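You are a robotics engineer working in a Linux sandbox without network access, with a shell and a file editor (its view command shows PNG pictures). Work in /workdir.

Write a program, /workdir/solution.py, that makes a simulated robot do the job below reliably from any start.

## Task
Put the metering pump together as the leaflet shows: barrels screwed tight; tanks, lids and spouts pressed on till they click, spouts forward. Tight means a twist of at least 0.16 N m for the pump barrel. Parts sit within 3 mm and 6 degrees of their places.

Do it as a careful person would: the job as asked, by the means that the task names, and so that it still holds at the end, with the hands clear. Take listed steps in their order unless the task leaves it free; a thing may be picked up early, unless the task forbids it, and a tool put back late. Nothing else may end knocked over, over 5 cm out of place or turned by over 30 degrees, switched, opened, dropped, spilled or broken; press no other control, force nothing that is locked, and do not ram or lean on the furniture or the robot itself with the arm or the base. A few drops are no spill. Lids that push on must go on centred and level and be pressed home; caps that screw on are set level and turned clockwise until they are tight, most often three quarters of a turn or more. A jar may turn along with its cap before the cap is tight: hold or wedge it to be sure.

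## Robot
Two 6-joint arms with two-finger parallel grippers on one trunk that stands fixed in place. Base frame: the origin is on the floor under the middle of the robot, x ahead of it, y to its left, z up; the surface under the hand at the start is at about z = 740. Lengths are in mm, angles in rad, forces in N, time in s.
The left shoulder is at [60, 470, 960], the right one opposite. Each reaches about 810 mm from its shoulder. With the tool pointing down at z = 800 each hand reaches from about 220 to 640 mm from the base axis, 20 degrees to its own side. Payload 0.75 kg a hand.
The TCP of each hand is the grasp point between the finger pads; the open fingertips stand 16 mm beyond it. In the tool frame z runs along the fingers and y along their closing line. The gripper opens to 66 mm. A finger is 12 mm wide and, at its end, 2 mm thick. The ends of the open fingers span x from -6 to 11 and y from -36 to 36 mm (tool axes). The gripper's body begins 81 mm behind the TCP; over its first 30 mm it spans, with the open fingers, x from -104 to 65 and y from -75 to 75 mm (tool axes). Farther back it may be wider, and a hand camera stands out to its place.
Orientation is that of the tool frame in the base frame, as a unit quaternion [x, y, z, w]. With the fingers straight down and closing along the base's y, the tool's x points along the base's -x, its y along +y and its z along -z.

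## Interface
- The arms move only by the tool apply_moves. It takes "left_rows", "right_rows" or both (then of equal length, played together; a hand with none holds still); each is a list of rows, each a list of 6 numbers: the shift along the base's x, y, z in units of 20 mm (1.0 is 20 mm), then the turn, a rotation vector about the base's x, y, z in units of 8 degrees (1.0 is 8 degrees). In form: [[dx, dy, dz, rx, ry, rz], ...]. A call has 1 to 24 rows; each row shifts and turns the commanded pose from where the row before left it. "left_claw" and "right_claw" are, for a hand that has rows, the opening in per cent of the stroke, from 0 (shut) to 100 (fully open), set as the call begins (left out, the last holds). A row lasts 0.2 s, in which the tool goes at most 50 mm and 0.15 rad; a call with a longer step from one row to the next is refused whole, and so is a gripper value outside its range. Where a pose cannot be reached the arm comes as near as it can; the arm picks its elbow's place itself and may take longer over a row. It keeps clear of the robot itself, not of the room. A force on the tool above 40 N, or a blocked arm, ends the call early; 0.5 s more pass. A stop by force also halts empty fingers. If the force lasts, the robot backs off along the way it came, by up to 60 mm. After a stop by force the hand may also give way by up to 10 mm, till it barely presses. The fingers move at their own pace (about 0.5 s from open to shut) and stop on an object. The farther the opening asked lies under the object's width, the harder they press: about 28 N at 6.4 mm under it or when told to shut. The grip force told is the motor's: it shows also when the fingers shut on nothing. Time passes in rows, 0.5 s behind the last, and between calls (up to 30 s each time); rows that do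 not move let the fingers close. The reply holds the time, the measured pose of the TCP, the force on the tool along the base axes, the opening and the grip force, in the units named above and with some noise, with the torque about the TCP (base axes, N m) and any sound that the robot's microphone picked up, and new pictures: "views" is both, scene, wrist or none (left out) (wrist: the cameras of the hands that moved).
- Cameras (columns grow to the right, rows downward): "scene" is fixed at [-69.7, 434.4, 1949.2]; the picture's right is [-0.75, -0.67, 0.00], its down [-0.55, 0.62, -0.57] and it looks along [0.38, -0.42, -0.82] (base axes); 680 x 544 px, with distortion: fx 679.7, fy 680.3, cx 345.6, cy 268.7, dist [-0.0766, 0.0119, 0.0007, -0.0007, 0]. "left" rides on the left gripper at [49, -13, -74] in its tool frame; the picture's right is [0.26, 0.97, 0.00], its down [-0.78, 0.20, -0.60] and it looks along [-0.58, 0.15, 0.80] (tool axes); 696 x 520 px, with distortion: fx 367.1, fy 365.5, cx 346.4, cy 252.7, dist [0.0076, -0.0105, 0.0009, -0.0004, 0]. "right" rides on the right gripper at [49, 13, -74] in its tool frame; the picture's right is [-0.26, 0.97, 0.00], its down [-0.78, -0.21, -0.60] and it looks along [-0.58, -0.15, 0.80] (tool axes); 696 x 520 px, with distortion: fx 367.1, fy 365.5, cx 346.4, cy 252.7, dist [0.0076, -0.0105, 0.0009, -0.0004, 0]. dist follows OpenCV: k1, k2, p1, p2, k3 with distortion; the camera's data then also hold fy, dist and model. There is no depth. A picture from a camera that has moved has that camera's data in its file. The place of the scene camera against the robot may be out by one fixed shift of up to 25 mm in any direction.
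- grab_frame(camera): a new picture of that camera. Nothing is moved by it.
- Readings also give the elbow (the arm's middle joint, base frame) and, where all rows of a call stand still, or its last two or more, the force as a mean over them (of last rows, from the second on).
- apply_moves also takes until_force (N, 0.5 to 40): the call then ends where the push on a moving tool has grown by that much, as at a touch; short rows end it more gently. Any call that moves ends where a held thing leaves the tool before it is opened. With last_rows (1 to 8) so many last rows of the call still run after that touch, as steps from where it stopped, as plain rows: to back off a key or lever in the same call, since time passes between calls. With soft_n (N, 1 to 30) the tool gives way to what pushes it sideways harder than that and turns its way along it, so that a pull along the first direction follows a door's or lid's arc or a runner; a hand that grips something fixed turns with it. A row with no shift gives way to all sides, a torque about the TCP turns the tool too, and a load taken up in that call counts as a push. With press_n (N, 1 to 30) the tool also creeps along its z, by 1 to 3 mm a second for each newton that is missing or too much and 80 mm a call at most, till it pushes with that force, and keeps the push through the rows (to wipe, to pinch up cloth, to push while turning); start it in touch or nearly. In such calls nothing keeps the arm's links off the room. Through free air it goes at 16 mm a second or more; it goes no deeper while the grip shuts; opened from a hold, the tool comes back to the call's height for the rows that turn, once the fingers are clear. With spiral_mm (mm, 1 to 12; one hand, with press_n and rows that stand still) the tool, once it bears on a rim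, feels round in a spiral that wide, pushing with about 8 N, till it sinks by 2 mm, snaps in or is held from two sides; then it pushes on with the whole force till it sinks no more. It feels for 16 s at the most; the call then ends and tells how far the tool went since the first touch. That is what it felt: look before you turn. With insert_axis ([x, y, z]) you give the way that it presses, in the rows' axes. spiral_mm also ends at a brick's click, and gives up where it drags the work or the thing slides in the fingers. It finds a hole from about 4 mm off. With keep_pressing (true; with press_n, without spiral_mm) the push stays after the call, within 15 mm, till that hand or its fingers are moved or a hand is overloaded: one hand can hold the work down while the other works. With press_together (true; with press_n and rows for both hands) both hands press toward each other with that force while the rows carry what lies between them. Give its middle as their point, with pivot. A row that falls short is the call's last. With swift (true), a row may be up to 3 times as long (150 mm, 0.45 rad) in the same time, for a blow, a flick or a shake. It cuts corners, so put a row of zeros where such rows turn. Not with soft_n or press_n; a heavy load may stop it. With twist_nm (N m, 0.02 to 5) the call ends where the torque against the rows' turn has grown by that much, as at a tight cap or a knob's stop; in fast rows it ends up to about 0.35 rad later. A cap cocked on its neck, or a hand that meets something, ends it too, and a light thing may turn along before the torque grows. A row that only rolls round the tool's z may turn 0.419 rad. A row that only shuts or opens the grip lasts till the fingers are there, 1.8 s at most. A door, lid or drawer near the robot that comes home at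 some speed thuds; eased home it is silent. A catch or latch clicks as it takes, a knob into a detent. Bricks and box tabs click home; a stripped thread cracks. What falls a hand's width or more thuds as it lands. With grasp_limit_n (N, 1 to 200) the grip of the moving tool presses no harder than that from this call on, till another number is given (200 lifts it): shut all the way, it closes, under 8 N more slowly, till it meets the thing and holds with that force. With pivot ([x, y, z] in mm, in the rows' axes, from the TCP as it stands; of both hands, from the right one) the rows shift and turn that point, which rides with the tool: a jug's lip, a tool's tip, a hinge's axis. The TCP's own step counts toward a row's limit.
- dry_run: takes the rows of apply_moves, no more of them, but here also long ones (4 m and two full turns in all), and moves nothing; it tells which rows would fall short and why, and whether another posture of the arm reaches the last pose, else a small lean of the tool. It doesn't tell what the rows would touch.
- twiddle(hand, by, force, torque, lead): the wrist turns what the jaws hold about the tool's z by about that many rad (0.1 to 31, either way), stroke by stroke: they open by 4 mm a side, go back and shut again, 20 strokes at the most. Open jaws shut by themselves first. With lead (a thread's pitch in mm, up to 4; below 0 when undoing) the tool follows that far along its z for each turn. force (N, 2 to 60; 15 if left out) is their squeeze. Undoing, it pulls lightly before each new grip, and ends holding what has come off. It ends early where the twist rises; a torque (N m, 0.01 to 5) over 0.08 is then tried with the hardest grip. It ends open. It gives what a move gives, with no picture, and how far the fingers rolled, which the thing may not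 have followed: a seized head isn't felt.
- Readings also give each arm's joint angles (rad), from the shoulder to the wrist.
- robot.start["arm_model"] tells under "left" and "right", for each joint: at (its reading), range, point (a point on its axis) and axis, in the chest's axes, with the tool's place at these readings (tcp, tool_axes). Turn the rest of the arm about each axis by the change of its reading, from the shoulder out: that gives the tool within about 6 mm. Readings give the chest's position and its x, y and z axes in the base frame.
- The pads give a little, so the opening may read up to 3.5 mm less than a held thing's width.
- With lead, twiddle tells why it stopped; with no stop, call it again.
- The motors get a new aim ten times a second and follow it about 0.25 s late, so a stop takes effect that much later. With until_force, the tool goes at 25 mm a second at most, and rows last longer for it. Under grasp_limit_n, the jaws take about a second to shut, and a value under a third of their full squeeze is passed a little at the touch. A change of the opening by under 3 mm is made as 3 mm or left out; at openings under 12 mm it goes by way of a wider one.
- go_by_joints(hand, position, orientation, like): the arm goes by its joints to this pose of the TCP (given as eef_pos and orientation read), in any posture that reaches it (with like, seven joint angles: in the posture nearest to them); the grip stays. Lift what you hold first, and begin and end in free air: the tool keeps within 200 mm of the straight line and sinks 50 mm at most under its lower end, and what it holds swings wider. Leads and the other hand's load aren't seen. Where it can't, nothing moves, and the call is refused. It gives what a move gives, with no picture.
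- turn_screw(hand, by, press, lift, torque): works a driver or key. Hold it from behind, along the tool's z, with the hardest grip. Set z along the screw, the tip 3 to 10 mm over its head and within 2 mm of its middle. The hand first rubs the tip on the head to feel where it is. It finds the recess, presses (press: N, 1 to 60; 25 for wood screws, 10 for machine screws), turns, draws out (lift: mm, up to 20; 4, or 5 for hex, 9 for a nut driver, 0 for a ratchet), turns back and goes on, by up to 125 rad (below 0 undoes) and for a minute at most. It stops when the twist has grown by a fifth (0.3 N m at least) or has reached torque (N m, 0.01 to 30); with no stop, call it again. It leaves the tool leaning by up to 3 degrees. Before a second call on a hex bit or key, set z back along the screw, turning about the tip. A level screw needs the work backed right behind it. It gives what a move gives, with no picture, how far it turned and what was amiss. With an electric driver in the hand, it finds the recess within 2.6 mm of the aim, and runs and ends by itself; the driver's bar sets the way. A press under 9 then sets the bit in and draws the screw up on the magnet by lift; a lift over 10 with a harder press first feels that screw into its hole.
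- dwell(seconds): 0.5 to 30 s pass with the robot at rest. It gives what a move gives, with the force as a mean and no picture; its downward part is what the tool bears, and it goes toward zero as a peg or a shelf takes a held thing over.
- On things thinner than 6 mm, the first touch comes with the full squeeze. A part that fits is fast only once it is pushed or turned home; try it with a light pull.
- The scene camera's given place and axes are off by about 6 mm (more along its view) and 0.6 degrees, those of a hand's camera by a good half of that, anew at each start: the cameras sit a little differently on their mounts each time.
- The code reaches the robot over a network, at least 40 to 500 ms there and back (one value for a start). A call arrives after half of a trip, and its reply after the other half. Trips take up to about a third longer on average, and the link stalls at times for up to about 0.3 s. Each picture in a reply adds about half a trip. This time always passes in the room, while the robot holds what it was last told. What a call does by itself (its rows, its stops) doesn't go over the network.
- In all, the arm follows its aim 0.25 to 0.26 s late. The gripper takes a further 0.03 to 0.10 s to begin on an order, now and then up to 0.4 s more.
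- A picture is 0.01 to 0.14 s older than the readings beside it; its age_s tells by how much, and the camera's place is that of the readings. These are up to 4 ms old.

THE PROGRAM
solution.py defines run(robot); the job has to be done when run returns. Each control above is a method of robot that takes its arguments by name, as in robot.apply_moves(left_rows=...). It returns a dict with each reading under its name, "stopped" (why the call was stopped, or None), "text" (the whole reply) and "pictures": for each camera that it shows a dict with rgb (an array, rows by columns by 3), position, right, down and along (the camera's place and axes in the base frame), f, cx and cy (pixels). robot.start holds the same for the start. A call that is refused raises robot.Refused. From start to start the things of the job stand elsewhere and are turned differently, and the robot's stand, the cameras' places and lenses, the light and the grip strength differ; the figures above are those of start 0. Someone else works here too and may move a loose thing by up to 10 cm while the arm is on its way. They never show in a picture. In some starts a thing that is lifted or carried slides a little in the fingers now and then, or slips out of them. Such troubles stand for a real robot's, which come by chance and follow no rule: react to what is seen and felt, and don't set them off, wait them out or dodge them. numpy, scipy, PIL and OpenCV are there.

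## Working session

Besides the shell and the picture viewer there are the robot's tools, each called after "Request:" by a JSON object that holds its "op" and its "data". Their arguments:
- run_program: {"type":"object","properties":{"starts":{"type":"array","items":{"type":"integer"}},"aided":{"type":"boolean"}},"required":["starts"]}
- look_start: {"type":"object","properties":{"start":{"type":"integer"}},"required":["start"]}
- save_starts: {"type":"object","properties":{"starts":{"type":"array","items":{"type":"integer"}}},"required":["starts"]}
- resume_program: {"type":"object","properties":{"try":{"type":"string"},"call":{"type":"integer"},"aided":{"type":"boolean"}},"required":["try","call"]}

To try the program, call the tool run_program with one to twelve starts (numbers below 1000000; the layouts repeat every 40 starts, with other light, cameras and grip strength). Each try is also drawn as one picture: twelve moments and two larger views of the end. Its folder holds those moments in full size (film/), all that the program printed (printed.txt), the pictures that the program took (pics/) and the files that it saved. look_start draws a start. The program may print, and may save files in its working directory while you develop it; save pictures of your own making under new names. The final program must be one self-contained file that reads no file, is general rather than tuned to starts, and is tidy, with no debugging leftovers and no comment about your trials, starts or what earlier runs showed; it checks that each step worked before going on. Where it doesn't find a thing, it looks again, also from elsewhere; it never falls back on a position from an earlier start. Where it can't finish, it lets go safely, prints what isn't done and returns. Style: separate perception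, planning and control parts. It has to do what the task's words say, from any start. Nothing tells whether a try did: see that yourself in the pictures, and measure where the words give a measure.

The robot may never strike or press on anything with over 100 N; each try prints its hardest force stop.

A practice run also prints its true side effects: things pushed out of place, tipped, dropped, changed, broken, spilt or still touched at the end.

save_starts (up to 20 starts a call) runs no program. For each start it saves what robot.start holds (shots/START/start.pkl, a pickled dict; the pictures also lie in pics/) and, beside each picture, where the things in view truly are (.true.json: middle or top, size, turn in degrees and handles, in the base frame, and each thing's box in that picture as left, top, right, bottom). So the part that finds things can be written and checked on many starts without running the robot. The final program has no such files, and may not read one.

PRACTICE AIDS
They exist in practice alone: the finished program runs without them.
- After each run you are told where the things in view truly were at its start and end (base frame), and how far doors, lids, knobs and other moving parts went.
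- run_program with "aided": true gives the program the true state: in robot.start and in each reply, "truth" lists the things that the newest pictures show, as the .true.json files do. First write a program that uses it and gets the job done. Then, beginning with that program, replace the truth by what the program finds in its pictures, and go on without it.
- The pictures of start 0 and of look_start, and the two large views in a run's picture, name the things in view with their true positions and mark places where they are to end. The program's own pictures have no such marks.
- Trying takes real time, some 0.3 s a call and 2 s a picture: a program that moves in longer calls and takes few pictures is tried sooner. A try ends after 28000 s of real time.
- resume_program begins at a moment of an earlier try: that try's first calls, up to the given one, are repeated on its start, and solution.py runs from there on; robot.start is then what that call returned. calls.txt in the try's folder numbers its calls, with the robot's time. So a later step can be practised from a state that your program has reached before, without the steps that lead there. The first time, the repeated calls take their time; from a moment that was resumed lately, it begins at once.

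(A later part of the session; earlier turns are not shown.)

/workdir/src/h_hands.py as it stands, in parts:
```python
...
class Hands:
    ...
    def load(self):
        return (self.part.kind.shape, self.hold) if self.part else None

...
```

```bash
cd /workdir; cat src/f_space.py src/f2_plan.py
```

```text
from e_kinematics import *
# =============================================================================================
# Planning: clearance and paths
# =============================================================================================


def box_corners(low, high):
    return np.array(list(itertools.product(*zip(low, high))), float)


class Hulls:
    """Convex pieces of the hand's half with y above 0; the other half is their mirror image."""

    def __init__(self, pieces):
        planes = [np.unique(ConvexHull(corners).equations.round(4), axis=0) for corners in pieces]
        self.corners, self.planes = np.vstack(pieces), np.vstack(planes)
        self.starts = np.cumsum([0] + [len(p) for p in planes[:-1]])

    def distance(self, points):
        beyond = self.planes[:, :3] @ points.T + self.planes[:, 3:]
        return np.maximum.reduceat(beyond, self.starts).min(initial=np.inf)


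FINGERS = Hulls([*FINGER, np.array([(-34, 7, -62), (27, 9, -55), (27, 26, -55), (-28, 26, -62),
                                    *box_corners((-24, 10, -81), (22, 30, -80))])])
PALM = Hulls([box_corners((-23, -75, -104), (23, 75, -78)),
              box_corners((-30, -28, -215), (28, 28, -100)),
              np.vstack([box_corners((44, -25, -94), (66, 25, -72)), box_corners((20, -8, -108), (24, 8, -92))]),
              np.vstack([box_corners((-104, -24, -135), (-60, 24, -86)), box_corners((-26, -18, -152), (-22, 18, -122))])])
FOREARM_RADIUS, WRIST_RADIUS = 38.0, 50.0
DECK_EDGE = np.array([120.0, -130.0])       # x and z of the front edge of the robot's deck, from a shoulder


def hand_distances(points, opening):
    """How far points in tool axes are from the fingers and from the rest of the hand."""
    points = points[(np.abs(points - [-20, 0, -100]) < [130, 115, 155]).all(1)]
    points[:, 1] = np.abs(points[:, 1])
    return FINGERS.distance(points - Y * opening / 2), PALM.distance(points)


def deck_gap(q):
    """How far the wrist and the hand are from the deck that the arms stand on."""
    joints, _, tool = arm_chain(q)
    beyond = np.vstack([joints[-1], tool[:3, 3], move(tool, PALM.corners)])[:, ::2] - DECK_EDGE
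    gaps = np.linalg.norm(np.maximum(beyond, 0), axis=1) + np.minimum(beyond.max(1), 0)
    return min(gaps[0] - WRIST_RADIUS, gaps.min())


class Space:
    """The things that a hand has to keep clear of."""

    FAR = 35.0

    def __init__(self, bodies):
        self.points = np.vstack([move(T, shape.surface) for shape, T in bodies])
        boxes = [(inverse(T), low, high) for shape, T in bodies for low, high in zip(shape.low, shape.high)]
        self.frames, self.low, self.high = (np.reshape([box[k] for box in boxes], size)
                                            for k, size in enumerate(((-1, 4, 4), (-1, 3), (-1, 3))))

    def _box_distance(self, points):
        local = self.frames[:, :3, :3] @ points.T + self.frames[:, :3, 3:]
        return np.maximum(self.low[..., None] - local, local - self.high[..., None]).max(1).min(initial=np.inf)

    def hand_clearances(self, tool, opening):
        """Clearance of the fingers and of the rest of the hand."""
        distances = hand_distances(move(inverse(tool), self.points), opening)
        corners = FINGERS.corners + Y * opening / 2
        corners = np.vstack([corners, corners * [1, -1, 1]]), PALM.corners
        return [min(d, self._box_distance(move(tool, c)), self.FAR) for d, c in zip(distances, corners)]

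    def part_clearance(self, shape, T):
        local = move(inverse(T), self.points)
        local = local[((local - shape.centre) ** 2).sum(1) < (shape.bound + self.FAR) ** 2]
        return min(shape.distance(local).min(initial=self.FAR), self._box_distance(move(T, shape.surface[::2])))

    def forearm_clearance(self, elbow, wrist):
        span, out = elbow - wrist, self.points - wrist
        along = np.clip(out @ span / (span @ span), 0, 1)
        return min(np.linalg.norm(out - along[:, None] * span, axis=1).min(),
                   self._box_distance(wrist[None])) - FOREARM_RADIUS

    def clearance(self, kinematics, q, opening, load=None, floor=-np.inf):
        """Clearance of the arm in a posture, also over a floor; load is a held shape and its pose in tool axes."""
        tool = kinematics.tool(q)
        outermost = [PALM.corners, [(0, side * opening / 2, 16) for side in (1, -1)]]
        gaps = [*self.hand_clearances(tool, opening), self.forearm_clearance(*kinematics.links(q)[1:]), deck_gap(q) + 15]
        if load:
            outermost.append(move(load[1], load[0].surface[::4]))
            gaps.append(self.part_clearance(load[0], tool @ load[1]))
        return min(*gaps, move(tool, np.vstack(outermost))[:, 2].min() - floor)

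    def lift(self, shape, T, least):
        """How far straight up a shape has to go to be clear."""
        return next((up for up in np.arange(least, 70, 4) if self.part_clearance(shape, shifted(T, Z * up)) > 8), least)


def line(kinematics, start, end, step=8.0):
    """Postures along the straight way between two tool poses; None if it leaves the arm's reach."""
    change = difference(end, start)
    count = int(max(np.linalg.norm(change[:3]), 200 * np.linalg.norm(change[3:])) / step) + 1
    path = kinematics.solve(np.array([displaced(start, change * (k + 1) / count) for k in range(count)]))
    return path if in_range(path, 0).all() and np.abs(np.diff(path, axis=0)).max(initial=0) < 0.5 else None


def sweep(start, end, step=35.0):
    """Postures between two postures, about a step (mm) apart at the hand."""
    count = int(np.linalg.norm((end - start) * [600, 600, 450, 220, 220, 200]) / step) + 1
    return np.linspace(start, end, count + 1)[1:]


def route(kinematics, space, start, end, opening, load=None):
    """Postures to sweep through for a clear way from start to end, over all loose parts if it can be; or None."""

    def gap(q, floor=-np.inf):
        return space.clearance(kinematics, q, opening, load, floor)

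    def clear(first, last, margin, floor=-np.inf):
        return all(gap(q, floor) > margin for q in sweep(first, last, 15.0)[:-1])

    def exits(q):
        """Ways out of a posture, up or back, with what they cost."""
        tool, margin, found = kinematics.tool(q), min(gap(q) - 3, 12), [(0, q)]
        inward = unit((kinematics.shoulder - tool)[:3, 3] * [1, 1, 0])
        for way, extra in ((Z, 0), (-tool[:3, 2], 20), (unit(Z + inward / 2), 30), (unit(Z + inward), 40), (inward, 80)):
            last = q
            for distance in (40, 80, 120, 160, 210):
                via = kinematics.solve(shifted(tool, way * distance))
                if not (in_range(via) and clear(last, via, margin) and gap(via) > margin):
                    break
                found.append((distance + extra, via))
                last = via
        return found

    if min(gap(start, HEADROOM), gap(end, HEADROOM)) > 20 and clear(start, end, 20, HEADROOM):
        return [end]
    ends = exits(start), exits(end)
    for margin, floor in ((20, HEADROOM), (20, -np.inf), (11, -np.inf)):
        pairs = itertools.product(*([way for way in ways if gap(way[1], floor) > margin] for ways in ends))
        for (out, first), (back, last) in sorted(pairs, key=lambda pair: pair[0][0] + pair[1][0])[:150]:
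            if clear(first, last, margin, floor):
                return [first] * (out > 0) + [last] + [end] * (back > 0)
    return None


def hand_attitudes(azimuths, pitches):
    """Tool axes that lean from straight down by each pitch toward each azimuth."""
    return np.array([rot_z(azimuth) @ rot_y(-pitch) @ DOWN for azimuth in azimuths for pitch in pitches])


def straightness(q):
    """0 for a well bent elbow and wrist, and 1 for each of them that is straight."""
    return ramp(q[..., 2], 0.85, 0.4) ** 2 + ramp(q[..., 4], 0.7, 0.2) ** 2


def posture_cost(q):
    """Low for postures in the middle of the ranges, with the wrist little twisted."""
    return np.where(in_range(q), 0.5 * q[..., 3] ** 2 + 0.12 * q[..., 5] ** 2 + 3 * straightness(q), np.inf)


def viewpoint(kinematics, space, target, distance, opening, load=None, turn=0.0, pitch=0.0):
    """A clear posture from which the camera sees a target beside the fingers; or None.

    The hand is as nearly as it can be turned and pitched as asked against the arm's plane.
    """
    out = target - kinematics.shoulder[:3, 3]
    turns, pitches = np.radians(np.arange(-120, 121, 15)), np.radians(np.arange(-30, 61, 7.5))
    tools = np.tile(pose(), (len(turns) * len(pitches), 1, 1))
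    tools[:, :3, :3] = hand_attitudes(math.atan2(out[1], out[0]) + turns, pitches)
    spot = move(kinematics.mount, unit(np.array([0, -0.33, 1])) * distance)
    tools[:, :3, 3] = target - tools[:, :3, :3] @ spot
    postures = kinematics.solve(tools)
    cost = 0.3 * posture_cost(postures) + (2 * (turns[:, None] - turn) ** 2 + 6 * (pitches - pitch) ** 2).ravel()
    for k in np.argsort(cost)[:np.isfinite(cost).sum()]:
        if space.clearance(kinematics, postures[k], opening, load, HEADROOM) > 24:
            return postures[k]
    return None
from f_space import *
# =============================================================================================
# Planning: grasps and transfers
# =============================================================================================

FULL_OPENING, PAD_MIDDLE = 66.0, 2.5
LEAST_SWING = math.radians(45)      # of a stroke that screws a barrel in
TURNS = np.array([pose(R=rot_z(angle)) for angle in np.radians(np.arange(0, 360, 15))])


@dataclass(eq=False)
class Grasp:
    tool: np.ndarray        # in the part's frame
    pads: np.ndarray        # where they press, in tool axes
    width: float
    opening: float          # of the fingers on their way to and from the part
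    back: np.ndarray        # how the open hand draws back to be clear of the part, in tool axes
    cost: float

    def standoff(self, tool):
        return tool @ pose(self.back)


@dataclass(eq=False)
class Station:
    """Where a part can be taken or left, in any of some poses that are as good as one another."""
    poses: np.ndarray
    lift: float             # how far straight up the part has to go from there
    swing: float = 0.0      # how far clockwise the hand has to be able to turn it there
    cost: float = 0.0
    side: int = None        # of the pump, if this is a seat

    def stages(self, part_poses, grasp_tools):
        """The tool's poses while it holds the part here."""
        tools = part_poses @ grasp_tools
        turns = np.linspace(0, -self.swing, 4)[1:] if self.swing else []
        return [tools, pose(Z * self.lift) @ tools] + [part_poses @ pose(R=rot_z(a)) @ grasp_tools for a in turns]


def same_poses(kind, T):
    """The poses that cannot be told from one."""
    return T @ (TURNS if kind.round else TURNS[::12] if kind is YOKE else TURNS[:1])


def seat_station(world, part, side):
    kind, seat = part.kind, world.seat(part.kind, side)
    lift = Space(world.bodies(part)).lift(kind.shape, seat, kind.entry + 9)
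    return Station(same_poses(kind, seat), lift, LEAST_SWING * (kind.family == "barrel"), side=side)


def rest_stations(world, part, upright):
    """Where a part can be left for a while on the free board, also lying if it is not upright."""
    kind, space = part.kind, Space(world.bodies(part))
    step, attitudes = (48, kind.resting(Z, 30)) if kind is SPOUT else (32, kind.resting(Z, 20)[:9])
    spots = [(x, y, attitudes) for x in range(-117, 180, step) for y in range(-288, 289, step)]
    if not upright:
        spots += [(x, y, kind.resting(kind.ups[1], 30)) for x in range(-70, 150, 70) for y in range(-315, 316, 70)]
    poses = (shifted(attitude, [x, y, 0]) for x, y, attitudes in spots for attitude in attitudes)
    return [Station(same_poses(kind, T), 20, cost=2 + (tilt_of(T) > 1 or kind.family == "piston")) for T in poses
            if (np.abs(move(T, kind.shape.surface)[:, :2] - [35, 0]) < [160, 430]).all()
            and space.part_clearance(kind.shape, shifted(T, Z * 19)) > 13.5]


def way_back(points, least, directions):
    """An opening, and a shift in one of some directions, that free the hand from a part's points; or None."""
    for opening, direction in itertools.product(np.minimum(least + np.array([0, 3, 8, 16]), FULL_OPENING), directions):
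        for distance in range(0, 130, 10):
            gap = min(hand_distances(points - direction * distance, opening))
            if gap > 18:
                return opening, direction * distance
            if gap < 3.5:
                break
    return None


def sight_cost(kind, azimuth, pitch):
    """The camera sees a held part best from below, and a spout's turn when its outlet is near but not in front."""
    cost = pitch ** 2 + 1.5 * min(max(-pitch, 0), 0.6)
    if kind is SPOUT:
        cost += 3 * math.sin(azimuth) ** 2 + 3 * (math.cos(azimuth) > 0.7 and -0.1 < pitch < 0.55)
    return cost


@functools.cache
def grasps_of(kind):
    """Ways to take a part, with the fingers closing across its axis, also if it is turned a little otherwise."""
    azimuths = [0] if kind.round else [-11, -6, 6, 11, *range(0, 360, 15)]
    pitches = [*range(-170, 181, 10), 35, 45, 55] if kind.round else [-45, -30, -15, 0, 15, 25, 35, 42, 50, 60, 75, 90, 110]
    surface = kind.shape.surface
    blurred = surface if kind.round else np.vstack([surface @ rot_z(-0.06), surface @ rot_z(0.06)])
    grasps = []
    for rank, (height, width, depth) in enumerate(kind.grips):
        pads = np.array([PAD_MIDDLE, 0, depth])
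        for azimuth, pitch in itertools.product(np.radians(azimuths), np.radians(pitches)):
            attitude = hand_attitudes([azimuth], [pitch])[0]
            tool = pose(Z * height - attitude @ pads, attitude)
            fingers, palm = hand_distances(move(inverse(tool), blurred), width)
            directions = [unit(-attitude[:, 2] * [1, 0, 1]) @ attitude] * (math.cos(azimuth) > 0.9) + [-Z]
            if fingers > -0.8 and palm > 6 and (way := way_back(move(inverse(tool), surface), width + kind.play, directions)):
                grasps.append(Grasp(tool, pads, width, *way, 0.5 * rank + sight_cost(kind, azimuth, pitch)))
    return grasps


def reach_costs(kinematics, station, grasps):
    """For each grasp and each pose of the station, how awkward it is to reach (inf if it cannot be)."""
    stages = station.stages(station.poses[None], np.array([grasp.tool for grasp in grasps])[:, None])
    stages.append(stages[0] @ np.array([pose(grasp.back) for grasp in grasps])[:, None])
    postures = kinematics.solve(np.array(stages))
    lowest = (stages[0][..., 2, :3] @ PALM.corners.T).min(-1) + stages[0][..., 2, 3]
    steady = (np.abs(postures - postures[0]) < 1.2 + station.swing).all((0, 3))
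    return np.where(steady & (lowest > TABLE_TOP), posture_cost(postures).max(0), np.inf)


def crowding_cost(kinematics, space, stages):
    """How tight it is for the hand in some poses, each with an opening (inf if it would touch)."""
    cost = 0.0
    for tool, opening in stages:
        q, (fingers, palm) = kinematics.solve(tool), space.hand_clearances(tool, opening)
        palm = min(palm, deck_gap(q) + 4)
        if fingers < 2 or palm < 7 or space.forearm_clearance(*kinematics.links(q)[1:]) < 10:
            return np.inf
        cost = max(cost, ramp(-fingers, -8, 0) + 2 * ramp(-palm, -20, -5))
    return cost


@dataclass
class Visit:
    """An arm with a grasp at a station."""
    arm: object
    grasp: Grasp
    station: Station
    pose: np.ndarray        # of the part

    @property
    def tool(self):
        return self.pose @ self.grasp.tool

    @property
    def stages(self):
        """The poses that the hand goes through here, with its widest opening in each."""
        tool, lifted, *swung = self.station.stages(self.pose, self.grasp.tool)
        return [(T, self.grasp.opening) for T in (tool, self.grasp.standoff(tool), *swung)] + [(lifted, self.grasp.width)]

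    @property
    def failures(self):
        """How often a step went wrong with this hand in nearly the same pose."""
        return sum(np.linalg.norm(difference(self.tool, tool) / [25, 25, 25, 0.3, 0.3, 0.3]) < 1 for tool in self.arm.failed)

    def clearance(self, space):
        kinematics = self.arm.kinematics
        return min(space.clearance(kinematics, kinematics.solve(tool), opening) for tool, opening in self.stages)


@dataclass
class Way:
    visits: list            # taking and leaving, in turn
    cost: float


class Transfer:
    """Finds how to bring a part to a goal, setting it down on the way where one grasp will not do."""

    def __init__(self, arms, kind, space, held=None):
        self.space, self.kind, self.held = space, kind, held
        self.grasps = {arm: grasps_of(kind) + ([held[1]] if held and held[0] is arm else []) for arm in arms}
        self.holds = [(arm, grasp) for arm in arms for grasp in self.grasps[arm]]
        self.grasp_costs = np.array([grasp.cost for _, grasp in self.holds])
        self.stations, self.costs, self.best, self.checked = [], [], np.zeros((0, len(self.holds))), set()

    def plan(self, start, goal, find_rests):
        """The part's best way, or None. The longer it searches, the more a better way has to gain."""
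        self._add([start, goal])
        if self.held:
            self.best[0] = [0 if hold == self.held else np.inf for hold in self.holds]
        best = Way([], np.inf)
        for stops in range(3):
            if best.cost < 4.5 * stops:
                break
            if stops == 1:
                self._add(find_rests())
            gain = 0.0
            while (chain := self._cheapest_chain(stops, best.cost - gain)):
                cost, links = chain
                cost += sum(self._confirm(*link) for link in links[bool(self.held):])
                if cost < best.cost:
                    best = Way([self._visit(*link) for link in links], cost)
                gain += 0.004
        return best if best.visits else None

    def _add(self, stations):
        costs = [np.vstack([reach_costs(arm.kinematics, station, grasps) for arm, grasps in self.grasps.items()])
                 for station in stations]
        self.stations += stations
        self.costs += costs
        self.best = np.vstack([self.best] + [cost.min(1) for cost in costs])

    def _cheapest_chain(self, stops, limit):
        """Its cost as far as it is known, and pairs of indices (station, hold) for each taking and leaving."""
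        rests = self.best[2:]
        if stops and not len(rests):
            return None
        to_go, levels = self.best[1] + self.grasp_costs, []
        for _ in range(stops):
            leave = rests + to_go
            arrive = rests + (leave.min(1) + [station.cost for station in self.stations[2:]])[:, None]
            levels.insert(0, (arrive, leave))
            to_go = arrive.min(0) + self.grasp_costs
        hold = (self.best[0] + to_go).argmin()
        cost, links = self.best[0][hold] + to_go[hold], [(0, hold)]
        for arrive, leave in levels:
            rest = arrive[:, hold].argmin()
            links += [(rest + 2, hold), (rest + 2, hold := leave[rest].argmin())]
        return (cost, links + [(1, hold)]) if cost < limit else None

    def _visit(self, station, hold):
        return Visit(*self.holds[hold], self.stations[station], self.stations[station].poses[self.costs[station][hold].argmin()])

    def _confirm(self, station, hold):
        """Adds crowding and failures to the cheapest ways to make a visit; gives how much its cost has risen."""
        costs, before = self.costs[station][hold], self.best[station, hold]
        while (key := (station, hold, costs.argmin())) not in self.checked and np.isfinite(costs.min()):
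            self.checked.add(key)
            visit = self._visit(station, hold)
            costs[key[2]] += 0.7 * visit.failures ** 2 + crowding_cost(visit.arm.kinematics, self.space, visit.stages)
        self.best[station, hold] = costs.min()
        return costs.min() - before if np.isfinite(before) else np.inf


def plan_way(arms, world, part, goal, held=None, ignoring=(), direct=False):
    """The best way to a goal for a part that stands somewhere or is held by (arm, grasp); or None."""
    kind, space = part.kind, Space(world.bodies(part, *ignoring))
    now = held[0].tool @ inverse(held[1].tool) if held else part.pose
    start = Station(same_poses(kind, now), space.lift(kind.shape, now, 25))
    return Transfer(arms, kind, space, held).plan(
        start, goal, lambda: [] if direct else rest_stations(world, part, tilt_of(now) < 0.7))


def plan_rest(arms, world, part, near, held=None, suits=lambda station: True):
    """The best way to one of the suitable rests that are nearest to a point; or None."""
    now = held[0].tool @ inverse(held[1].tool) if held else part.pose
    stations = sorted(rest_stations(world, part, tilt_of(now) < 0.7), key=lambda s: np.linalg.norm(s.poses[0, :3, 3] - near))
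    ways = (plan_way(arms, world, part, station, held, direct=True) for station in stations if suits(station))
    return min(itertools.islice(filter(None, ways), 20), key=lambda way: way.cost, default=None)


def plan_room(arms, world, part, goal):
    """The loose part that is most in another's way, and a way for it to a rest where it is not; or None."""
    loose = [other for other in world.parts if other is not part and other.pose is not None and not other.mounted
             and other.kind.family != "piston"]
    wanted = plan_way(arms, world, part, goal, ignoring=loose)
    if not wanted or not loose:
        return None

    def room(shape, T):
        space = Space([(shape, T)])
        return min(min(visit.clearance(space), space.part_clearance(part.kind.shape, visit.pose)) for visit in wanted.visits)

    blocker = min(loose, key=lambda other: room(*other.body))
    way = plan_rest(arms, world, blocker, blocker.centre, suits=lambda s: room(blocker.kind.shape, s.poses[0]) > 30)
    return way and (blocker, way)


def socket_viewpoint(kinematics, view, hover, opening, load, supports, bodies, mouth):
    """A tool pose above or beside a hovering one, from which most of a socket shows past the held part."""
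    space, best = Space(bodies), (-np.inf, shifted(hover, 16 * Z))
    out = unit(-hover[:3, 0] * [1, 1, 0])
    for up, ahead, aside in itertools.product((16, 45), (0, -25, 25, -50, 50), (0, -45, 45)):
        shift = ahead * out + aside * np.cross(Z, out)
        tools = [shifted(hover, up * Z + share * shift) for share in (0, 0.5, 1)]
        postures = kinematics.solve(np.array(tools))
        if in_range(postures).all() and min(space.clearance(kinematics, q, opening, load) for q in postures) > 16:
            others = bodies + [(load[0], tools[-1] @ load[1])]
            shows = outline_near(view, tools[-1] @ kinematics.mount, supports, others, mouth)
            best = max(best, (shows * (1 - (up + np.linalg.norm(shift)) / 170), tools[-1]), key=itemgetter(0))
    return best[1]
```

```bash
cd /workdir; cat src/c_vision.py src/e_kinematics.py; cat dev/harness.py dev/fitset.py; ls runs | tail -30; cat /tmp/h1.log | tail
```

```text
from b2_kit import *
# =============================================================================================
# Perception: pictures, outlines and pose fitting
# =============================================================================================

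BOARD_TINT = np.array([-0.22, -0.17])      # log(R/G) and log(B/G) of the board in white light
FINGER = [np.array(hull) for hull in (     # convex hulls in tool axes, y from the jaw's opening
    [(8.3, 0, 16), (-1.7, 0, 16), (8, 1, 16), (-1, 1, 16), (20, 6.5, -37), (19.4, 23.8, -36.4),
     (-27.7, 7.5, -58.9), (-9, 20, -25), (3, 9.2, -59.4)],
    [(20, 6.3, -39), (25.5, 26, -43.3), (27, 9, -48), (28.1, 25, -47.7), (30, 10, -56), (28, 24.9, -54.5),
     (27, 11, -64), (20.4, 24.6, -62.1), (8, 11, -75), (5.7, 28.3, -72.3), (3, 7, -36), (3, 26, -36)])]
FINGER_PLANES = [ConvexHull(hull).equations for hull in FINGER]
NEAR = 90.0         # nearer edges are searched for in coarser steps than pixels


class Lighting:
    """How the green board looks to one camera; it gives the white point and the exposure."""

    def __init__(self):
        self.tint, self.level = BOARD_TINT, math.log(100)

    def update(self, red, blue, level):
        green, warm = -0.8 * red - 0.6 * blue, 0.6 * red - 0.8 * blue
        board = (green > 0.16) & (green < 0.5) & (np.abs(warm) < 0.3) & (level > math.log(45))
        if board.mean() > 0.03:
            self.tint = np.array([np.median(red[board]), np.median(blue[board])])
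            self.level = np.median(level[board])


def material_maps(rgb, lighting):
    """For each pixel, how well it matches each material (0 to 1)."""
    logs = np.log(cv2.GaussianBlur(rgb.astype(np.float32), (0, 0), 0.8) + 8)
    red, blue, level = logs[..., 0] - logs[..., 1], logs[..., 2] - logs[..., 1], logs.max(2)
    lighting.update(red[::4, ::4], blue[::4, ::4], level[::4, ::4])
    white = (lighting.tint - BOARD_TINT).astype(np.float32)
    red, blue, level = red - white[0], blue - white[1], level - np.float32(lighting.level)
    maps = np.zeros((UNKNOWN + 1, *level.shape), np.float32)
    maps[BLUE] = ramp(blue, 0.10, 0.26) * ramp(-red, 0.05, 0.2)
    maps[RED] = ramp(red + 0.6 * blue, 0.14, 0.32)
    maps[BRASS] = ramp(-blue - np.maximum(red, 0), 0.27, 0.45)
    rest = np.clip(1 - maps.sum(0), 0, 1)
    maps[WOOD] = rest * ramp(0.6 * red - 0.8 * blue, 0.2, 0.34)
    maps[GREEN] = (rest - maps[WOOD]) * ramp(-0.8 * red - 0.6 * blue, 0.10, 0.19) * ramp(level, -1.3, -0.9)
    neutral = rest - maps[WOOD] - maps[GREEN]
    maps[BLACK] = np.maximum(neutral * ramp(-level, 0.15, 0.55), ramp(-level, 1.0, 1.4))
    maps[WHITE] = neutral * ramp(level, -0.3, 0.1)
    maps[GREY] = neutral * ramp(level, -0.9, -0.5)
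    return maps


class View:
    """One picture with the best known pose of its camera."""

    def __init__(self, picture, camera, lighting):
        self.rgb = np.ascontiguousarray(picture["rgb"], np.uint8)
        self.size = np.array(self.rgb.shape[1::-1])
        self.focal = np.array([picture["f"], picture.get("fy", picture["f"])])
        self.middle = np.array([picture["cx"], picture["cy"]])
        self.lens = np.array(picture.get("dist", np.zeros(5)), float)
        self.camera = camera
        self.maps = (material_maps(self.rgb, lighting) * 255).astype(np.uint8)
        self.free = np.ones(self.rgb.shape[:2], np.uint8)
        self.hand = None        # the tool's pose and the opening, if the fingers show

    @property
    def eye(self):
        return self.camera[:3, 3]

    def project(self, points):
        local = (points - self.eye) @ self.camera[:3, :3]
        flat = np.clip(local[..., :2] / np.maximum(local[..., 2:], 1e-3), -30, 30)
        return (flat + self._bend(np.clip(flat, -1.1, 1.1))) * self.focal + self.middle

    def rays(self, pixels):
        bent = (pixels - self.middle) / self.focal
        flat = bent - self._bend(bent - self._bend(bent))
        return unit(np.c_[flat, np.ones(len(flat))]) @ self.camera[:3, :3].T

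    def _bend(self, flat):
        k1, k2, p1, p2, k3 = self.lens
        x, y = flat[..., 0], flat[..., 1]
        r2 = x * x + y * y
        radial = r2 * (k1 + r2 * (k2 + r2 * k3))
        return np.stack([x * radial + 2 * p1 * x * y + p2 * (r2 + 2 * x * x),
                         y * radial + 2 * p2 * x * y + p1 * (r2 + 2 * y * y)], -1)

    def _index(self, pixels):
        at = np.clip(np.rint(pixels), 0, self.size - 1).astype(int)
        return at[..., 1], at[..., 0]

    def sees(self, pixels, before_fingers=False):
        inside = ((pixels > 2) & (pixels < self.size - 3)).all(-1)
        return inside & ((self.free[self._index(pixels)] > 0) | before_fingers)

    def before_fingers(self, points):
        """Which points have a finger right behind them."""
        meets = np.full(len(points), np.inf)
        if self.hand and np.linalg.norm(points - self.eye, axis=1).min() < NEAR:
            local = move(inverse(self.hand[0]), np.vstack([self.eye, points]))
            for planes, side in itertools.product(FINGER_PLANES, (1, -1)):
                beyond = (local * [1, side, 1] - Y * self.hand[1] / 2) @ planes[:, :3].T + planes[:, 3] - 0.7
                slope = beyond[1:] - beyond[0] + 1e-12
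                enter = np.where(slope < 0, -beyond[0] / slope, 0).max(1)
                leave = np.where(slope > 0, -beyond[0] / slope, np.inf).min(1)
                meets = np.minimum(meets, np.where(enter < leave, enter, np.inf))
        return np.isfinite(meets) & (meets > 1.03)

    def match(self, material, pixels):
        return self.maps[(material, *self._index(pixels))] / np.float32(255)

    def brightness(self, pixels):
        return np.log(self.rgb[self._index(pixels)].mean(-1) + 8)

    def finger_rims(self, tool, opening):
        """For each piece of the fingers, the corners on its outline: in tool axes and in the picture."""
        for hull, side in itertools.product(FINGER, (1, -1)):
            corners = (hull + Y * opening / 2) * [1, side, 1]
            pixels = self.project(move(tool, corners))
            rim = cv2.convexHull(pixels.astype(np.float32), returnPoints=False)[:, 0]
            yield corners[rim], pixels[rim]

    def hide_fingers(self, tool, opening, margin=3):
        self.hand, self.free[:] = (tool, opening), 1
        for _, pixels in self.finger_rims(tool, opening):
            cv2.fillConvexPoly(self.free, np.rint(pixels).astype(np.int32), 0)
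        self.free = cv2.erode(self.free, np.ones((2 * margin + 1, 2 * margin + 1), np.uint8))


def cast(scene, eye, rays):
    """Depth, material, body and piece that each ray meets in a list of (shape, pose)."""
    depth = np.full(len(rays), np.inf)
    material, body, piece = np.full(len(rays), UNKNOWN), np.full(len(rays), -1), np.full(len(rays), -1)
    for k, (shape, T) in enumerate(scene):
        to_centre = move(T, shape.centre) - eye
        near = np.flatnonzero(to_centre @ to_centre - (rays @ to_centre) ** 2 < (shape.bound + 1) ** 2)
        if len(near):
            reach, hit = shape.cast(move(inverse(T), eye), rays[near] @ T[:3, :3])
            first = reach < depth[near]
            near, hit = near[first], hit[first]
            depth[near], material[near], body[near], piece[near] = reach[first], shape.material[hit], k, hit
    return depth, material, body, piece


@dataclass
class Outline:
    points: np.ndarray      # in the shape's frame
    pixels: np.ndarray
    normals: np.ndarray     # steps in the picture that point out of the piece
    inner: np.ndarray       # materials on both sides
    outer: np.ndarray
    weight: np.ndarray
    before_fingers: np.ndarray


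def visible_outline(view, shape, T, others):
    """The edges of a shape that should show in a view as borders between materials."""
    points, steps, pieces = shape.edges(move(inverse(T), view.eye))
    pixels = view.project(move(T, points))
    tangents = view.project(move(T, points + steps * 0.01)) - pixels
    front = view.before_fingers(move(T, points))
    keep = view.sees(pixels, front)
    points, pixels, tangents, pieces, front = (a[keep] for a in (points, pixels, tangents * 100, pieces, front))
    normals = unit(tangents[:, ::-1] * [1, -1])
    probes = np.vstack([pixels, pixels + normals * 0.8, pixels - normals * 0.8])
    depth, material, body, piece = (
        a.reshape(3, -1) for a in cast([(shape, T), *others], view.eye, view.rays(probes)))
    material[front & (body != 0)] = BLACK
    own, distance = (body == 0) & (piece == pieces), np.linalg.norm(move(T, points) - view.eye, axis=1)
    keep = (own[1] != own[2]) & (material[1] != material[2]) & (depth[0] > distance - 1.5)
    coarseness = np.maximum(NEAR / distance, 1)
    normals *= np.where(own[1], -coarseness, coarseness)[:, None]
    inner, outer = np.where(own[1], material[1:], material[:0:-1])
    weight = np.minimum(np.linalg.norm(tangents, axis=1) / 4 / coarseness, 1)
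    return Outline(*(a[keep] for a in (points, pixels, normals, inner, outer, weight, front)))


def find_edges(view, outline, reach):
    """Offset of the best matching edge along each normal (in its steps), and how clear it is (0 to 1)."""
    offsets = np.arange(-reach - 4, reach + 5)
    probes = outline.pixels[:, None] + outline.normals[:, None] * offsets[:, None]
    tangents = outline.normals[:, None, ::-1] * [1, -1]
    colours = np.mean([cv2.remap(view.rgb, (probes + tangents * k).astype(np.float32), None, cv2.INTER_LINEAR)
                       for k in (-1, 0, 1)], 0, np.float32)

    def at(values, shift):
        return values[:, 4 + shift:len(offsets) - 4 + shift]

    def sides(material):
        match = view.match(material[:, None], probes)
        return (at(match, -2) + at(match, -3)) / 2, (at(match, 2) + at(match, 3)) / 2

    step = (at(colours, 1) - at(colours, -1)) + 0.4 * (at(colours, 2) - at(colours, -2))
    slope = np.linalg.norm(step, axis=2)
    (inner_in, inner_out), (outer_in, outer_out) = sides(outline.inner), sides(outline.outer)
    contrast = np.clip(np.maximum(inner_in - inner_out, (outer_out - outer_in) * (0.5 + inner_in / 2)), 0, 1)
    darker_inside = (outline.inner == BLACK) * 1 - (outline.outer == BLACK)
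    possible = at(view.sees(probes, outline.before_fingers[:, None]), 0) & (darker_inside[:, None] * step.sum(2) >= 0)
    strong = slope ** 2 / (slope ** 2 + 35 ** 2)
    clear = (0.7 * contrast * slope / (slope + 15) + 0.3 * strong) * possible
    clear[:, 1:-1] *= (slope[:, 1:-1] >= slope[:, :-2]) & (slope[:, 1:-1] >= slope[:, 2:])
    score = clear * np.exp(-0.5 * (offsets[4:-4] / reach) ** 2)
    best, rows = score[:, 1:-1].argmax(1) + 1, np.arange(len(score))
    before, peak, after = (slope[rows, best + k] for k in (-1, 0, 1))
    fraction = np.clip(0.5 * (after - before) / np.maximum(2 * peak - before - after, 1e-3), -0.5, 0.5)
    return best - reach + fraction, clear[rows, best]


@dataclass
class Fit:
    pose: np.ndarray
    information: np.ndarray     # inverse covariance of a step about the shape's origin
    found: float                # weight of the edges that were found where the shape has them
    expected: float             # weight of the edges that should show

    @property
    def share(self):
        return self.found / max(self.expected, 1e-9)


def edge_equations(view, T, outline, reach):
    """Linear equations (rows, offsets, weights) that the edges of one view put on a step of T."""
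    offsets, clear = find_edges(view, outline, reach)
    points = move(T, outline.points)
    slopes = np.stack([((view.project(points + axis * 0.01) - outline.pixels) * outline.normals).sum(1)
                       for axis in (X, Y, Z)], 1) * 100 / (outline.normals ** 2).sum(1, keepdims=True)
    return np.c_[slopes, np.cross(points - T[:3, 3], slopes)], offsets, outline.weight * ramp(clear, 0.03, 0.5)


def robust_step(rows, offsets, weights, prior, away, reach):
    """Solves edge equations, with little heed to outliers, for a step and its information matrix."""
    step = np.zeros(len(prior))
    for scale in np.geomspace(reach, max(reach / 6, 0.5), 6):
        trust = weights / (1 + ((offsets - rows @ step) / scale) ** 2) ** 2 / max(scale, 1) ** 2
        information = (rows.T * trust) @ rows
        step = np.linalg.solve(information + prior, (rows.T * trust) @ offsets - prior @ away)
    return step, information


def fit_pose(views, shape, start, prior, others=(), reaches=(12, 8, 5, 3, 3), guess=None):
    """Moves a shape onto its edges in the views. The prior is an information matrix about start."""
    T, fit = start if guess is None else guess, Fit(start, np.zeros((6, 6)), 0.0, 0.0)
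    for reach in reaches:
        outlines = [(view, visible_outline(view, shape, T, others)) for view in views]
        equations = [edge_equations(view, T, line, reach) for view, line in outlines if len(line.points)]
        if not equations:
            break
        rows, offsets, weights = map(np.concatenate, zip(*equations))
        step, information = robust_step(rows, offsets, weights, prior, difference(T, start), reach)
        T = displaced(T, step)
        fit = Fit(T, information, float(weights[np.abs(offsets - rows @ step) < 1.2].sum()),
                  float(sum(line.weight.sum() for _, line in outlines)))
    return fit


def spread(shift, turn):
    """An information matrix from standard deviations (mm and degrees, one or three of each)."""
    return np.diag(np.r_[np.ones(3) * shift, np.radians(np.ones(3) * turn)] ** -2.0)


def spread_about(T, frame, shift, turn):
    """The same for a pose T, with the deviations given about the origin and the axes of another frame."""
    axes, lever = frame[:3, :3].T, frame[:3, 3] - T[:3, 3]
    change = np.block([[axes, axes @ np.cross(np.eye(3), lever).T], [0 * axes, axes]])
    return change.T @ spread(shift, turn) @ change


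def finger_shift(view, tool, opening):
    """How far the open fingers are from where the tool's pose has them, in tool axes."""
    shift = np.zeros(3)
    for reach in (30, 16, 8, 4, 3):
        T, points, normals = tool @ pose(shift), [], []
        for corners, pixels in view.finger_rims(T, opening):
            points += [np.linspace(a, b, 24)[2:-2] for a, b in zip(corners, np.roll(corners, -1, 0))]
            normals.append(np.repeat(unit((np.roll(pixels, -1, 0) - pixels)[:, ::-1] * [1, -1]), 20, 0))
        points, normals = np.vstack(points), np.vstack(normals)
        pixels = view.project(move(T, points))
        view.hide_fingers(T, opening, 0)
        keep = view.sees(pixels + 3 * normals)
        view.free[:] = 1
        same = np.ones(keep.sum(), int)
        outline = Outline(points[keep], pixels[keep], normals[keep], BLACK * same, UNKNOWN * same, 0.3 * same, same < 0)
        rows, offsets, weights = edge_equations(view, T, outline, reach)
        shift += robust_step(rows[:, :3] @ T[:3, :3], offsets, weights, np.eye(3) / 16, shift, reach)[0]
    return shift
from d2_tracking import *
# =============================================================================================
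# Kinematics and its calibration
# =============================================================================================

UPPER_ARM, FOREARM, HAND, ELBOW_KINK = 305.8, 300.0, 199.7, 0.196
LOWEST = np.array([-2.98, -1.71, 0.42, -2.98, 0.18, -2.98])      # joint ranges, clear of singular postures
HIGHEST = np.array([2.98, 1.23, 2.85, 2.98, 2.13, 2.98])
RESERVE = np.array([0.08, 0.015, 0.1, 0.08, 0.08, 0.08])         # what plans leave of them for corrections
JOINT_SIGNS = {"left": np.array([-1, 1, 1, -1, 1, -1]), "right": np.ones(6)}


def arm_chain(q):
    """The joints' points and axes and the tool's pose, from the shoulder."""
    R = rot_z(q[0])
    axes = [Z, R[:, 1], R[:, 1]]
    elbow = R @ rot_y(q[1] + ELBOW_KINK)[:, 2] * UPPER_ARM
    R = R @ rot_y(q[1] + q[2])
    wrist = elbow + R[:, 2] * FOREARM
    R = R @ rot_z(q[3])
    axes += [R[:, 2], R[:, 1]]
    R = R @ rot_y(q[4]) @ rot_z(q[5])
    return np.array([0 * Z, 0 * Z, elbow, wrist, wrist, wrist]), np.array([*axes, R[:, 2]]), \
        pose(wrist + R[:, 2] * HAND, R)


def jacobian(q):
    points, axes, tool = arm_chain(q)
    return np.vstack([np.cross(axes, tool[:3, 3] - points).T, axes.T])


def weight_torques(q):
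    """What the arm's own weight puts on each joint (N mm)."""
    points, axes, tool = arm_chain(q)
    torques = np.zeros(6)
    for joints, weight, centre in ((2, 7.85, points[2] * 2 / 3), (3, 7.36, 0.4 * points[2] + 0.6 * points[3]),
                                   (6, 7.36, move(tool, [-5, 0, -120]))):
        torques[:joints] -= weight * np.cross(axes, centre - points)[:joints, 2]
    return torques


def arm_joints(tools):
    """Joint angles for one or many tool poses from the shoulder; nan where out of reach."""
    wrist = tools[..., :3, 3] - tools[..., :3, 2] * HAND
    azimuth, radius = np.arctan2(wrist[..., 1], wrist[..., 0]), np.hypot(wrist[..., 0], wrist[..., 1])
    cosine = ((wrist ** 2).sum(-1) - UPPER_ARM ** 2 - FOREARM ** 2) / (2 * UPPER_ARM * FOREARM)
    bend = np.arccos(np.where(cosine < 1, cosine, np.nan))
    lean = np.arctan2(radius, wrist[..., 2]) - np.arctan2(FOREARM * np.sin(bend), UPPER_ARM + FOREARM * cosine)
    ca, sa, cs, ss = np.cos(azimuth), np.sin(azimuth), np.cos(lean + bend), np.sin(lean + bend)
    forearm = np.stack([np.stack(axis, -1) for axis in
                        ((ca * cs, sa * cs, -ss), (-sa, ca, 0 * ca), (ca * ss, sa * ss, cs))], -2)
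    M = forearm @ tools[..., :3, :3]
    return np.stack([azimuth, lean - ELBOW_KINK, bend + ELBOW_KINK, np.arctan2(M[..., 1, 2], M[..., 0, 2]),
                     np.arccos(np.clip(M[..., 2, 2], -1, 1)), np.arctan2(M[..., 2, 1], -M[..., 2, 0])], -1)


def in_range(q, reserve=RESERVE):
    return ((q > LOWEST + reserve) & (q < HIGHEST - reserve)).all(-1)


class Kinematics:
    """Where an arm's tool and camera truly are for its joint readings, learnt from views of the base.

    The world is the pump base's frame, with its origin on the board under the base's middle.
    """

    DOUBT = np.r_[0.01, 0.01, 0.01, 0.05, 0.05, 0.05,      # joint offsets
                  40, 40, 10, 0.01, 0.01, 0.1,             # the shoulder's pose
                  0.7, 0.4, 0.7, 0.006, 0.006, 0.004]      # the camera's mount

    def __init__(self, shoulder, mount):
        self.given, self.errors, self.sightings = (shoulder, mount), np.zeros(18), []
        self.offsets, self.shoulder, self.mount = self._model(self.errors)

    def _model(self, errors):
        return errors[:6], displaced(self.given[0], errors[6:12]), displaced(pose(), errors[12:]) @ self.given[1]

    def tool(self, q):
        return self.shoulder @ arm_chain(q + self.offsets)[2]

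    def camera(self, q):
        return self.tool(q) @ self.mount

    def links(self, q):
        """The places of the shoulder, the elbow and the wrist."""
        return move(self.shoulder, arm_chain(q + self.offsets)[0][1:4])

    def solve(self, tools):
        return arm_joints(inverse(self.shoulder) @ tools) - self.offsets

    def learn(self, q, base_from_camera, information):
        noise = 4 * np.linalg.inv(information) + np.linalg.inv(spread(0.2, 0.05))
        self.sightings.append((q, base_from_camera, np.linalg.cholesky(np.linalg.inv(noise)).T))
        self.errors = self.DOUBT * least_squares(self._misfit, self.errors / self.DOUBT, loss="soft_l1",
                                                 f_scale=2.5, max_nfev=8).x
        self.offsets, self.shoulder, self.mount = self._model(self.errors)

    def _misfit(self, scaled):
        offsets, shoulder, mount = self._model(scaled * self.DOUBT)
        return np.concatenate([scaled] + [
            weight @ difference(shoulder @ arm_chain(q + offsets)[2] @ mount @ base, pose())
            for q, base, weight in self.sightings])
# ---------------- dev harness: records calls, logs traces and changes of the truth
import resource,sys,time,traceback,pickle,glob,os,gzip; sys.path.insert(0,'/workdir/dev')
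from rec import Recorder
_run=run
def _shared(robot):
    d={k:v for k,v in globals().items() if isinstance(v,(Kind,Shape)) or isinstance(v,type) and v.__module__==Job.__module__}
    for kind in [k for s in LEAFLET_STEPS for k in s]+[RACK,PEG]: d['k:'+kind.name]=kind; d['s:'+kind.name]=kind.shape
    d['robot']=robot; return d
def _save(job,robot,path):
    ids={id(v):k for k,v in _shared(robot).items()}
    class P(pickle.Pickler):
        def persistent_id(s,o): return ids.get(id(o))
    with gzip.open(path,'wb',1) as f: P(f).dump(job)
def _load(robot,path):
    d=_shared(robot)
    class U(pickle.Unpickler):
        def persistent_load(s,k): return d[k]
    return U(gzip.open(path,'rb')).load()
def run(robot):
    robot=Recorder(robot); log=open('log.txt','w'); t0=time.time()
    def out(*a):
        if a[0]=='job': robot.job=a[1]; return
        if a[0]=='leg': _save(robot.job,robot,f'state_{robot.n-1}.pkl'); return
        print(f'[{robot.n-1}]',*a,file=log,flush=True)
        if a[0] in('=====','TROUBLE'): print(f'      t={robot.t:.0f} real={time.time()-t0:.0f} cpu={time.process_time():.0f}',file=log,flush=True)
    TRACE.append(lambda *a: a[0] in('     try','   ranked') or out(*a)); robot.log=out
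    try:
        if robot.start['t']>1:
            path=open('/workdir/dev/resume.txt').read().strip(); job=robot.job=_load(robot,path); robot.n=int(path.split('_')[-1][:-4])+1
            robot.B=np.array(pickle.load(open(os.path.dirname(path)+'/B.pkl','rb'))); pickle.dump(robot.B,open('B.pkl','wb'))
            Lookout.survey=lambda s: None
            if os.path.exists('/workdir/dev/exp.py'): exec(open('/workdir/dev/exp.py').read(),{**globals(),'job':job,'robot':robot,'out':out}); return
            try: job.assemble()
            except Trouble as trouble: print('Giving up',trouble)
            job.finish()
        else: _run(robot)
    except Exception: out(traceback.format_exc()); print('EXCEPTION')
    out(f'END t={robot.t:.0f} real={time.time()-t0:.0f} cpu={time.process_time():.0f} rss={resource.getrusage(resource.RUSAGE_SELF).ru_maxrss//1024}')
"dataset of recorded single-view fits, with the code in src"
import sys,pickle,cv2,glob,time; sys.path.insert(0,'/workdir/src'); sys.path.insert(0,'/workdir/dev')
from k_job import *
np.set_printoptions(precision=2,suppress=True,linewidth=200)
KINDS={k.name:k for k in [k for s in LEAFLET_STEPS for k in s]+[RACK,PEG]}
SHAPES={**{n:k.shape for n,k in KINDS.items()},**{n:globals()[n] for n in ('BASE','BOARD','TABLE','LEAFLET','LEAFLET_ROOM')}}
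TN={'barrel':'pump barrel','lid':'tank lid','piston':'piston','spout':'spout','yoke':'yoke','strainer':'strainer'}
def fits(runs,what=None,name=None,ns=None):
    for run in runs:
        D=pickle.load(open(f'/workdir/runs/{run}/fits.pkl','rb'))
        for f in D['fits']:
            if what and f['what']!=what or name and name not in f['name'] or ns and f['n'] not in ns: continue
            p=D['pics'][f['n']]; L=Lighting(); L.tint,L.level=f['light']
            v=View({**p,'rgb':cv2.imdecode(p['rgb'],1)},f['camera'],L); v.hide_fingers(f['tool'],f['opening'])
            kind=KINDS[f['name']]; c=move(f['start'],kind.shape.centre)
            ts=[t for t in f['truth'] or [] if t['name']==TN.get(kind.family,kind.name)]
            t=min(ts,key=lambda t:np.linalg.norm(t['centre']-D['B']-c),default=None)
            yield {**f,'view':v,'kind':kind,'others':[(SHAPES[s],T) for s,T in f['others']],'true':t and dict(c=t['centre']-D['B'],tilt=t['tilt'],yaw=t['yaw'])}
def err(f,T):
    "centre error, tilt error, yaw error"
    t=f['true']
    if not t: return np.full(5,np.nan)
    yaw=0 if f['kind'].round or t['tilt']>45 else np.degrees(wrap(math.atan2(T[1,1],T[0,1])-math.radians(180+t['yaw'])))
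    if f['kind'] is YOKE: yaw=(yaw+90)%180-90
    return np.r_[move(T,f['kind'].shape.centre)-t['c'],np.degrees(tilt_of(T))-t['tilt'],yaw]
def draw(f,*Ts):
    v=f['view']; im=np.ascontiguousarray((255*(v.rgb[:,:,::-1]/255)**0.8).astype(np.uint8))
    for T,col in zip(Ts,((0,0,255),(0,255,0),(255,255,0))):
        for p in visible_outline(v,f['kind'].shape,T,f['others']).pixels: cv2.circle(im,tuple(np.rint(p).astype(int).tolist()),1,col,-1)
    im=cv2.rotate(im,cv2.ROTATE_180); cv2.putText(im,f"{f['run'][4:]} {f['n']}",(5,25),0,0.8,(0,255,255),2); return im
018_start20
019_start15
019_start20
020_start15
020_start20
021_start20
022_start15
022_start20
022_start3
022_start4
022_start5
023_start0
023_start13
023_start15
023_start17
023_start2
023_start20
023_start4
023_start9
024_start15
025_start15
026_start15
027_start0
027_start10
027_start13
027_start15
027_start17
027_start2
027_start20
027_start8
Setback: the spout has slid in the fingers.
Setback: the spout has slid in the fingers.
Setback: the spout has slid in the fingers.
Setback: the spout has slid in the fingers.
The metering pump is assembled.
027_start15 212 1116 1116
The metering pump is assembled.
027_start0 152 862 862
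Setback: a place is out of the right arm's reach.
Setback: the right arm was stopped (stopped in row 6 (right hand): the force on the tool passed its limit at 40 N (the readings are from after the stop); the commanded pose is now the measured one).
```

```bash
cd /workdir; cat dev/rec.py | head -80; python - <<'E'
import pickle,glob,re,collections
for r in sorted(glob.glob('runs/02[2-7]_*')):
    try:
        f=open(r+'/calls.pkl','rb')
    except: continue
    print(r)
    break
E
grep -h -o "out of reach.\{0,260\}" runs/02*/calls.txt runs/02*/log.txt | sort | uniq -c | sort -rn | head -20
```

```text
"dev only: records calls and views"
import sys,pickle,time,cv2,numpy as np
sys.path.insert(0,'/workdir/src')
np.set_printoptions(precision=2,suppress=True,linewidth=200)
class Recorder:
    def __init__(s,robot): s.robot=robot; s.Refused=robot.Refused; s.truth=robot.start.get('truth'); s.start=robot.start; s.f=open('calls.pkl','wb'); s.n=0; s.t=0; s.seen={}; s.log=None; s.B=None; s.dump('start',{},robot.start)
    def dump(s,name,kw,r):
        d=dict(r); d['pictures']={c:{**p,'rgb':cv2.imencode('.png',np.ascontiguousarray(p['rgb']))[1]} for c,p in r.get('pictures',{}).items()}
        pickle.dump((name,kw,d),s.f); s.f.flush(); s.n+=1
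        s.t=r.get('t',s.t)
        if r.get('truth') and d['pictures']:
            s.truth=r['truth']
            for t in s.truth:
                if t['name']=='pump base' and s.B is None: s.B=np.r_[t['centre'][:2],750]; pickle.dump(s.B,open('B.pkl','wb'))
            new=[]
            for t in s.truth:
                if not all(k in t for k in ('size','tilt','foot_top_z','yaw')): continue
                key=(t['name'],t['size'][0]); c=np.array(t['centre'],float); old=s.seen.setdefault(key,[])
                if not any(np.abs(c-o).max()<1.5 and abs(t['tilt']-tl)<2 for o,tl in old[-6:]):
                    old.append((c,t['tilt']))
                    if s.B is not None and s.n>40: new.append(f"{t['name']} {(c-s.B).astype(int).tolist()} foot {t['foot_top_z'][0]-750} tilt {t['tilt']} yaw {t['yaw']:.0f}")
            if new and s.log: s.log('      TRUTH','; '.join(new))
    def __getattr__(s,name):
        def call(**kw):
            r=getattr(s.robot,name)(**kw); s.dump(name,kw,r); return r
        return call
def load(path):
    out=[]
    with open(path,'rb') as f:
        while True:
            try: out.append(pickle.load(f))
            except (EOFError,pickle.UnpicklingError): return out
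def decode(d):
    return {**d,'pictures':{c:{**p,'rgb':cv2.imdecode(p['rgb'],1)} for c,p in d['pictures'].items()}}
class Replay:
    class Refused(Exception): pass
    class End(BaseException): pass
    def __init__(s,run): s.calls=load(f'/workdir/runs/{run}/calls.pkl'); s.start=decode(s.calls[0][2]); s.n=1; s.truth=s.start.get('truth')
    def __getattr__(s,name):
        def call(**kw):
            if s.n>=len(s.calls): raise s.End()
            n,k,d=s.calls[s.n]; s.n+=1
            if n!=name or set(k)!=set(kw): print('DIVERGED at',s.n-1,n,list(k),name,list(kw)); raise s.End()
            if d.get('truth'): s.truth=d['truth']
            return decode(d)
        return call
runs/022_start15
     25 out of reach)
```

```bash
cd /workdir/dev; timeout 500 python - <<'E'
import pickle,glob,re,collections,rec
for r in ['027_start17','027_start8','027_start13']:
    C=rec.load(f'../runs/{r}/calls.pkl')
    k=0
    for i,(n,kw,d) in enumerate(C):
        if 'out of reach' in d.get('text',''):
            k+=1
            if k<4: print(r,i,{a:(len(b) if isinstance(b,list) else b) for a,b in kw.items()},'\n',d['text'][:900],'\n',list(d.keys()))
            else: print(r,i,re.findall(r'out of reach.*',d['text'])[0][:200])
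E
```

```text
027_start17 162 {'right_rows': 2, 'right_claw': np.float64(70.45454545454545)} 
 t: 387.7
left_eef_pos: [371.5, 569.1, 1093.6]
left_orientation: [-0.152, 0.988, 0.0, 0.004]
left_wrist_force: [0.1, 0.0, 0.3]
left_mean force: [0.07, 0.0, -0.08]
left_wrist_torque: [0.01, 0.01, 0.0]
left_gripper_width: 65.9
left_finger_force: 0.0
left_joint angles: [-0.309, -0.108, 0.0, 1.583, 0.002, 1.662, -0.005]
left_elbow: [86.2, 478.1, 1264.9]
right_eef_pos: [371.4, -106.1, 826.8]
right_orientation: [-0.025, 1.0, -0.01, 0.004]
right_wrist_force: [3.9, 5.6, 0.7]
right_mean force: [3.68, 4.96, 2.4]
right_wrist_torque: [-0.24, 0.07, 0.01]
right_gripper_width: 46.4
right_finger_force: 0.1
right_joint angles: [0.871, 0.602, 0.0, 1.48, -0.019, 1.068, 0.827]
right_elbow: [201.0, -303.1, 1173.9]
right hand out of reach, approached as far as the arm can: row 1 (row 1: the arm can't take that pose from this posture; short by 0.0 mm and 0.052 rad)
right joints allow a turn about the tool's z o 
 ['stopped', 'text', 't', 'left_eef_pos', 'left_orientation', 'left_wrist_force', 'left_mean force', 'left_wrist_torque', 'left_gripper_width', 'left_finger_force', 'left_joint angles', 'left_elbow', 'right_eef_pos', 'right_orientation', 'right_wrist_force', 'right_mean force', 'right_wrist_torque', 'right_gripper_width', 'right_finger_force', 'right_joint angles', 'right_elbow', 'right hand out of reach, approached as far as the arm can', "right joints allow a turn about the tool's z of", 'chest position', 'chest axes', 'truth', 'pictures']
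```

```bash
cd /workdir; du -sh runs; timeout 550 grep -a -h -o "hand out of reach[^\"]\{0,200\}" runs/*/calls.pkl | cut -c1-220 | tr -cd '\12\40-\176' | sed 's/row [0-9]*/row N/g' | cut -c1-200 | sort | uniq -c | sort -rn | head -40
```

```text
4.0G	runs
     26 hand out of reach, approached as far as the arm can
      8 hand out of reach, approached as far as the arm can: row N (row N: the arm would meet the robot's body; short by 5.0 mm and 0.0 rad)
      8 hand out of reach, approached as far as the arm can: row N (row N: the arm would meet the robot's body; short by 4.0 mm and 0.0 rad)
      6 hand out of reach, approached as far as the arm can: row N (row N: the arm would meet the robot's body; short by 3.0 mm and 0.0 rad)
      1 hand out of reach, approached as far as the arm can: row N (row N: the arm would meet the robot's body; short by 7.0 mm and 0.0 rad)
      1 hand out of reach, approached as far as the arm can: row N (row N: the arm would meet the robot's body; short by 6.0 mm and 0.0 rad)
      1 hand out of reach, approached as far as the arm can: row N (row N: the arm is stretched; short by 5.0 mm and 0.0 rad)
      1 hand out of reach, approached as far as the arm can: row N (row N: the arm can't take that pose from this posture; short by 0.0 mm and 0.052 rad)
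```

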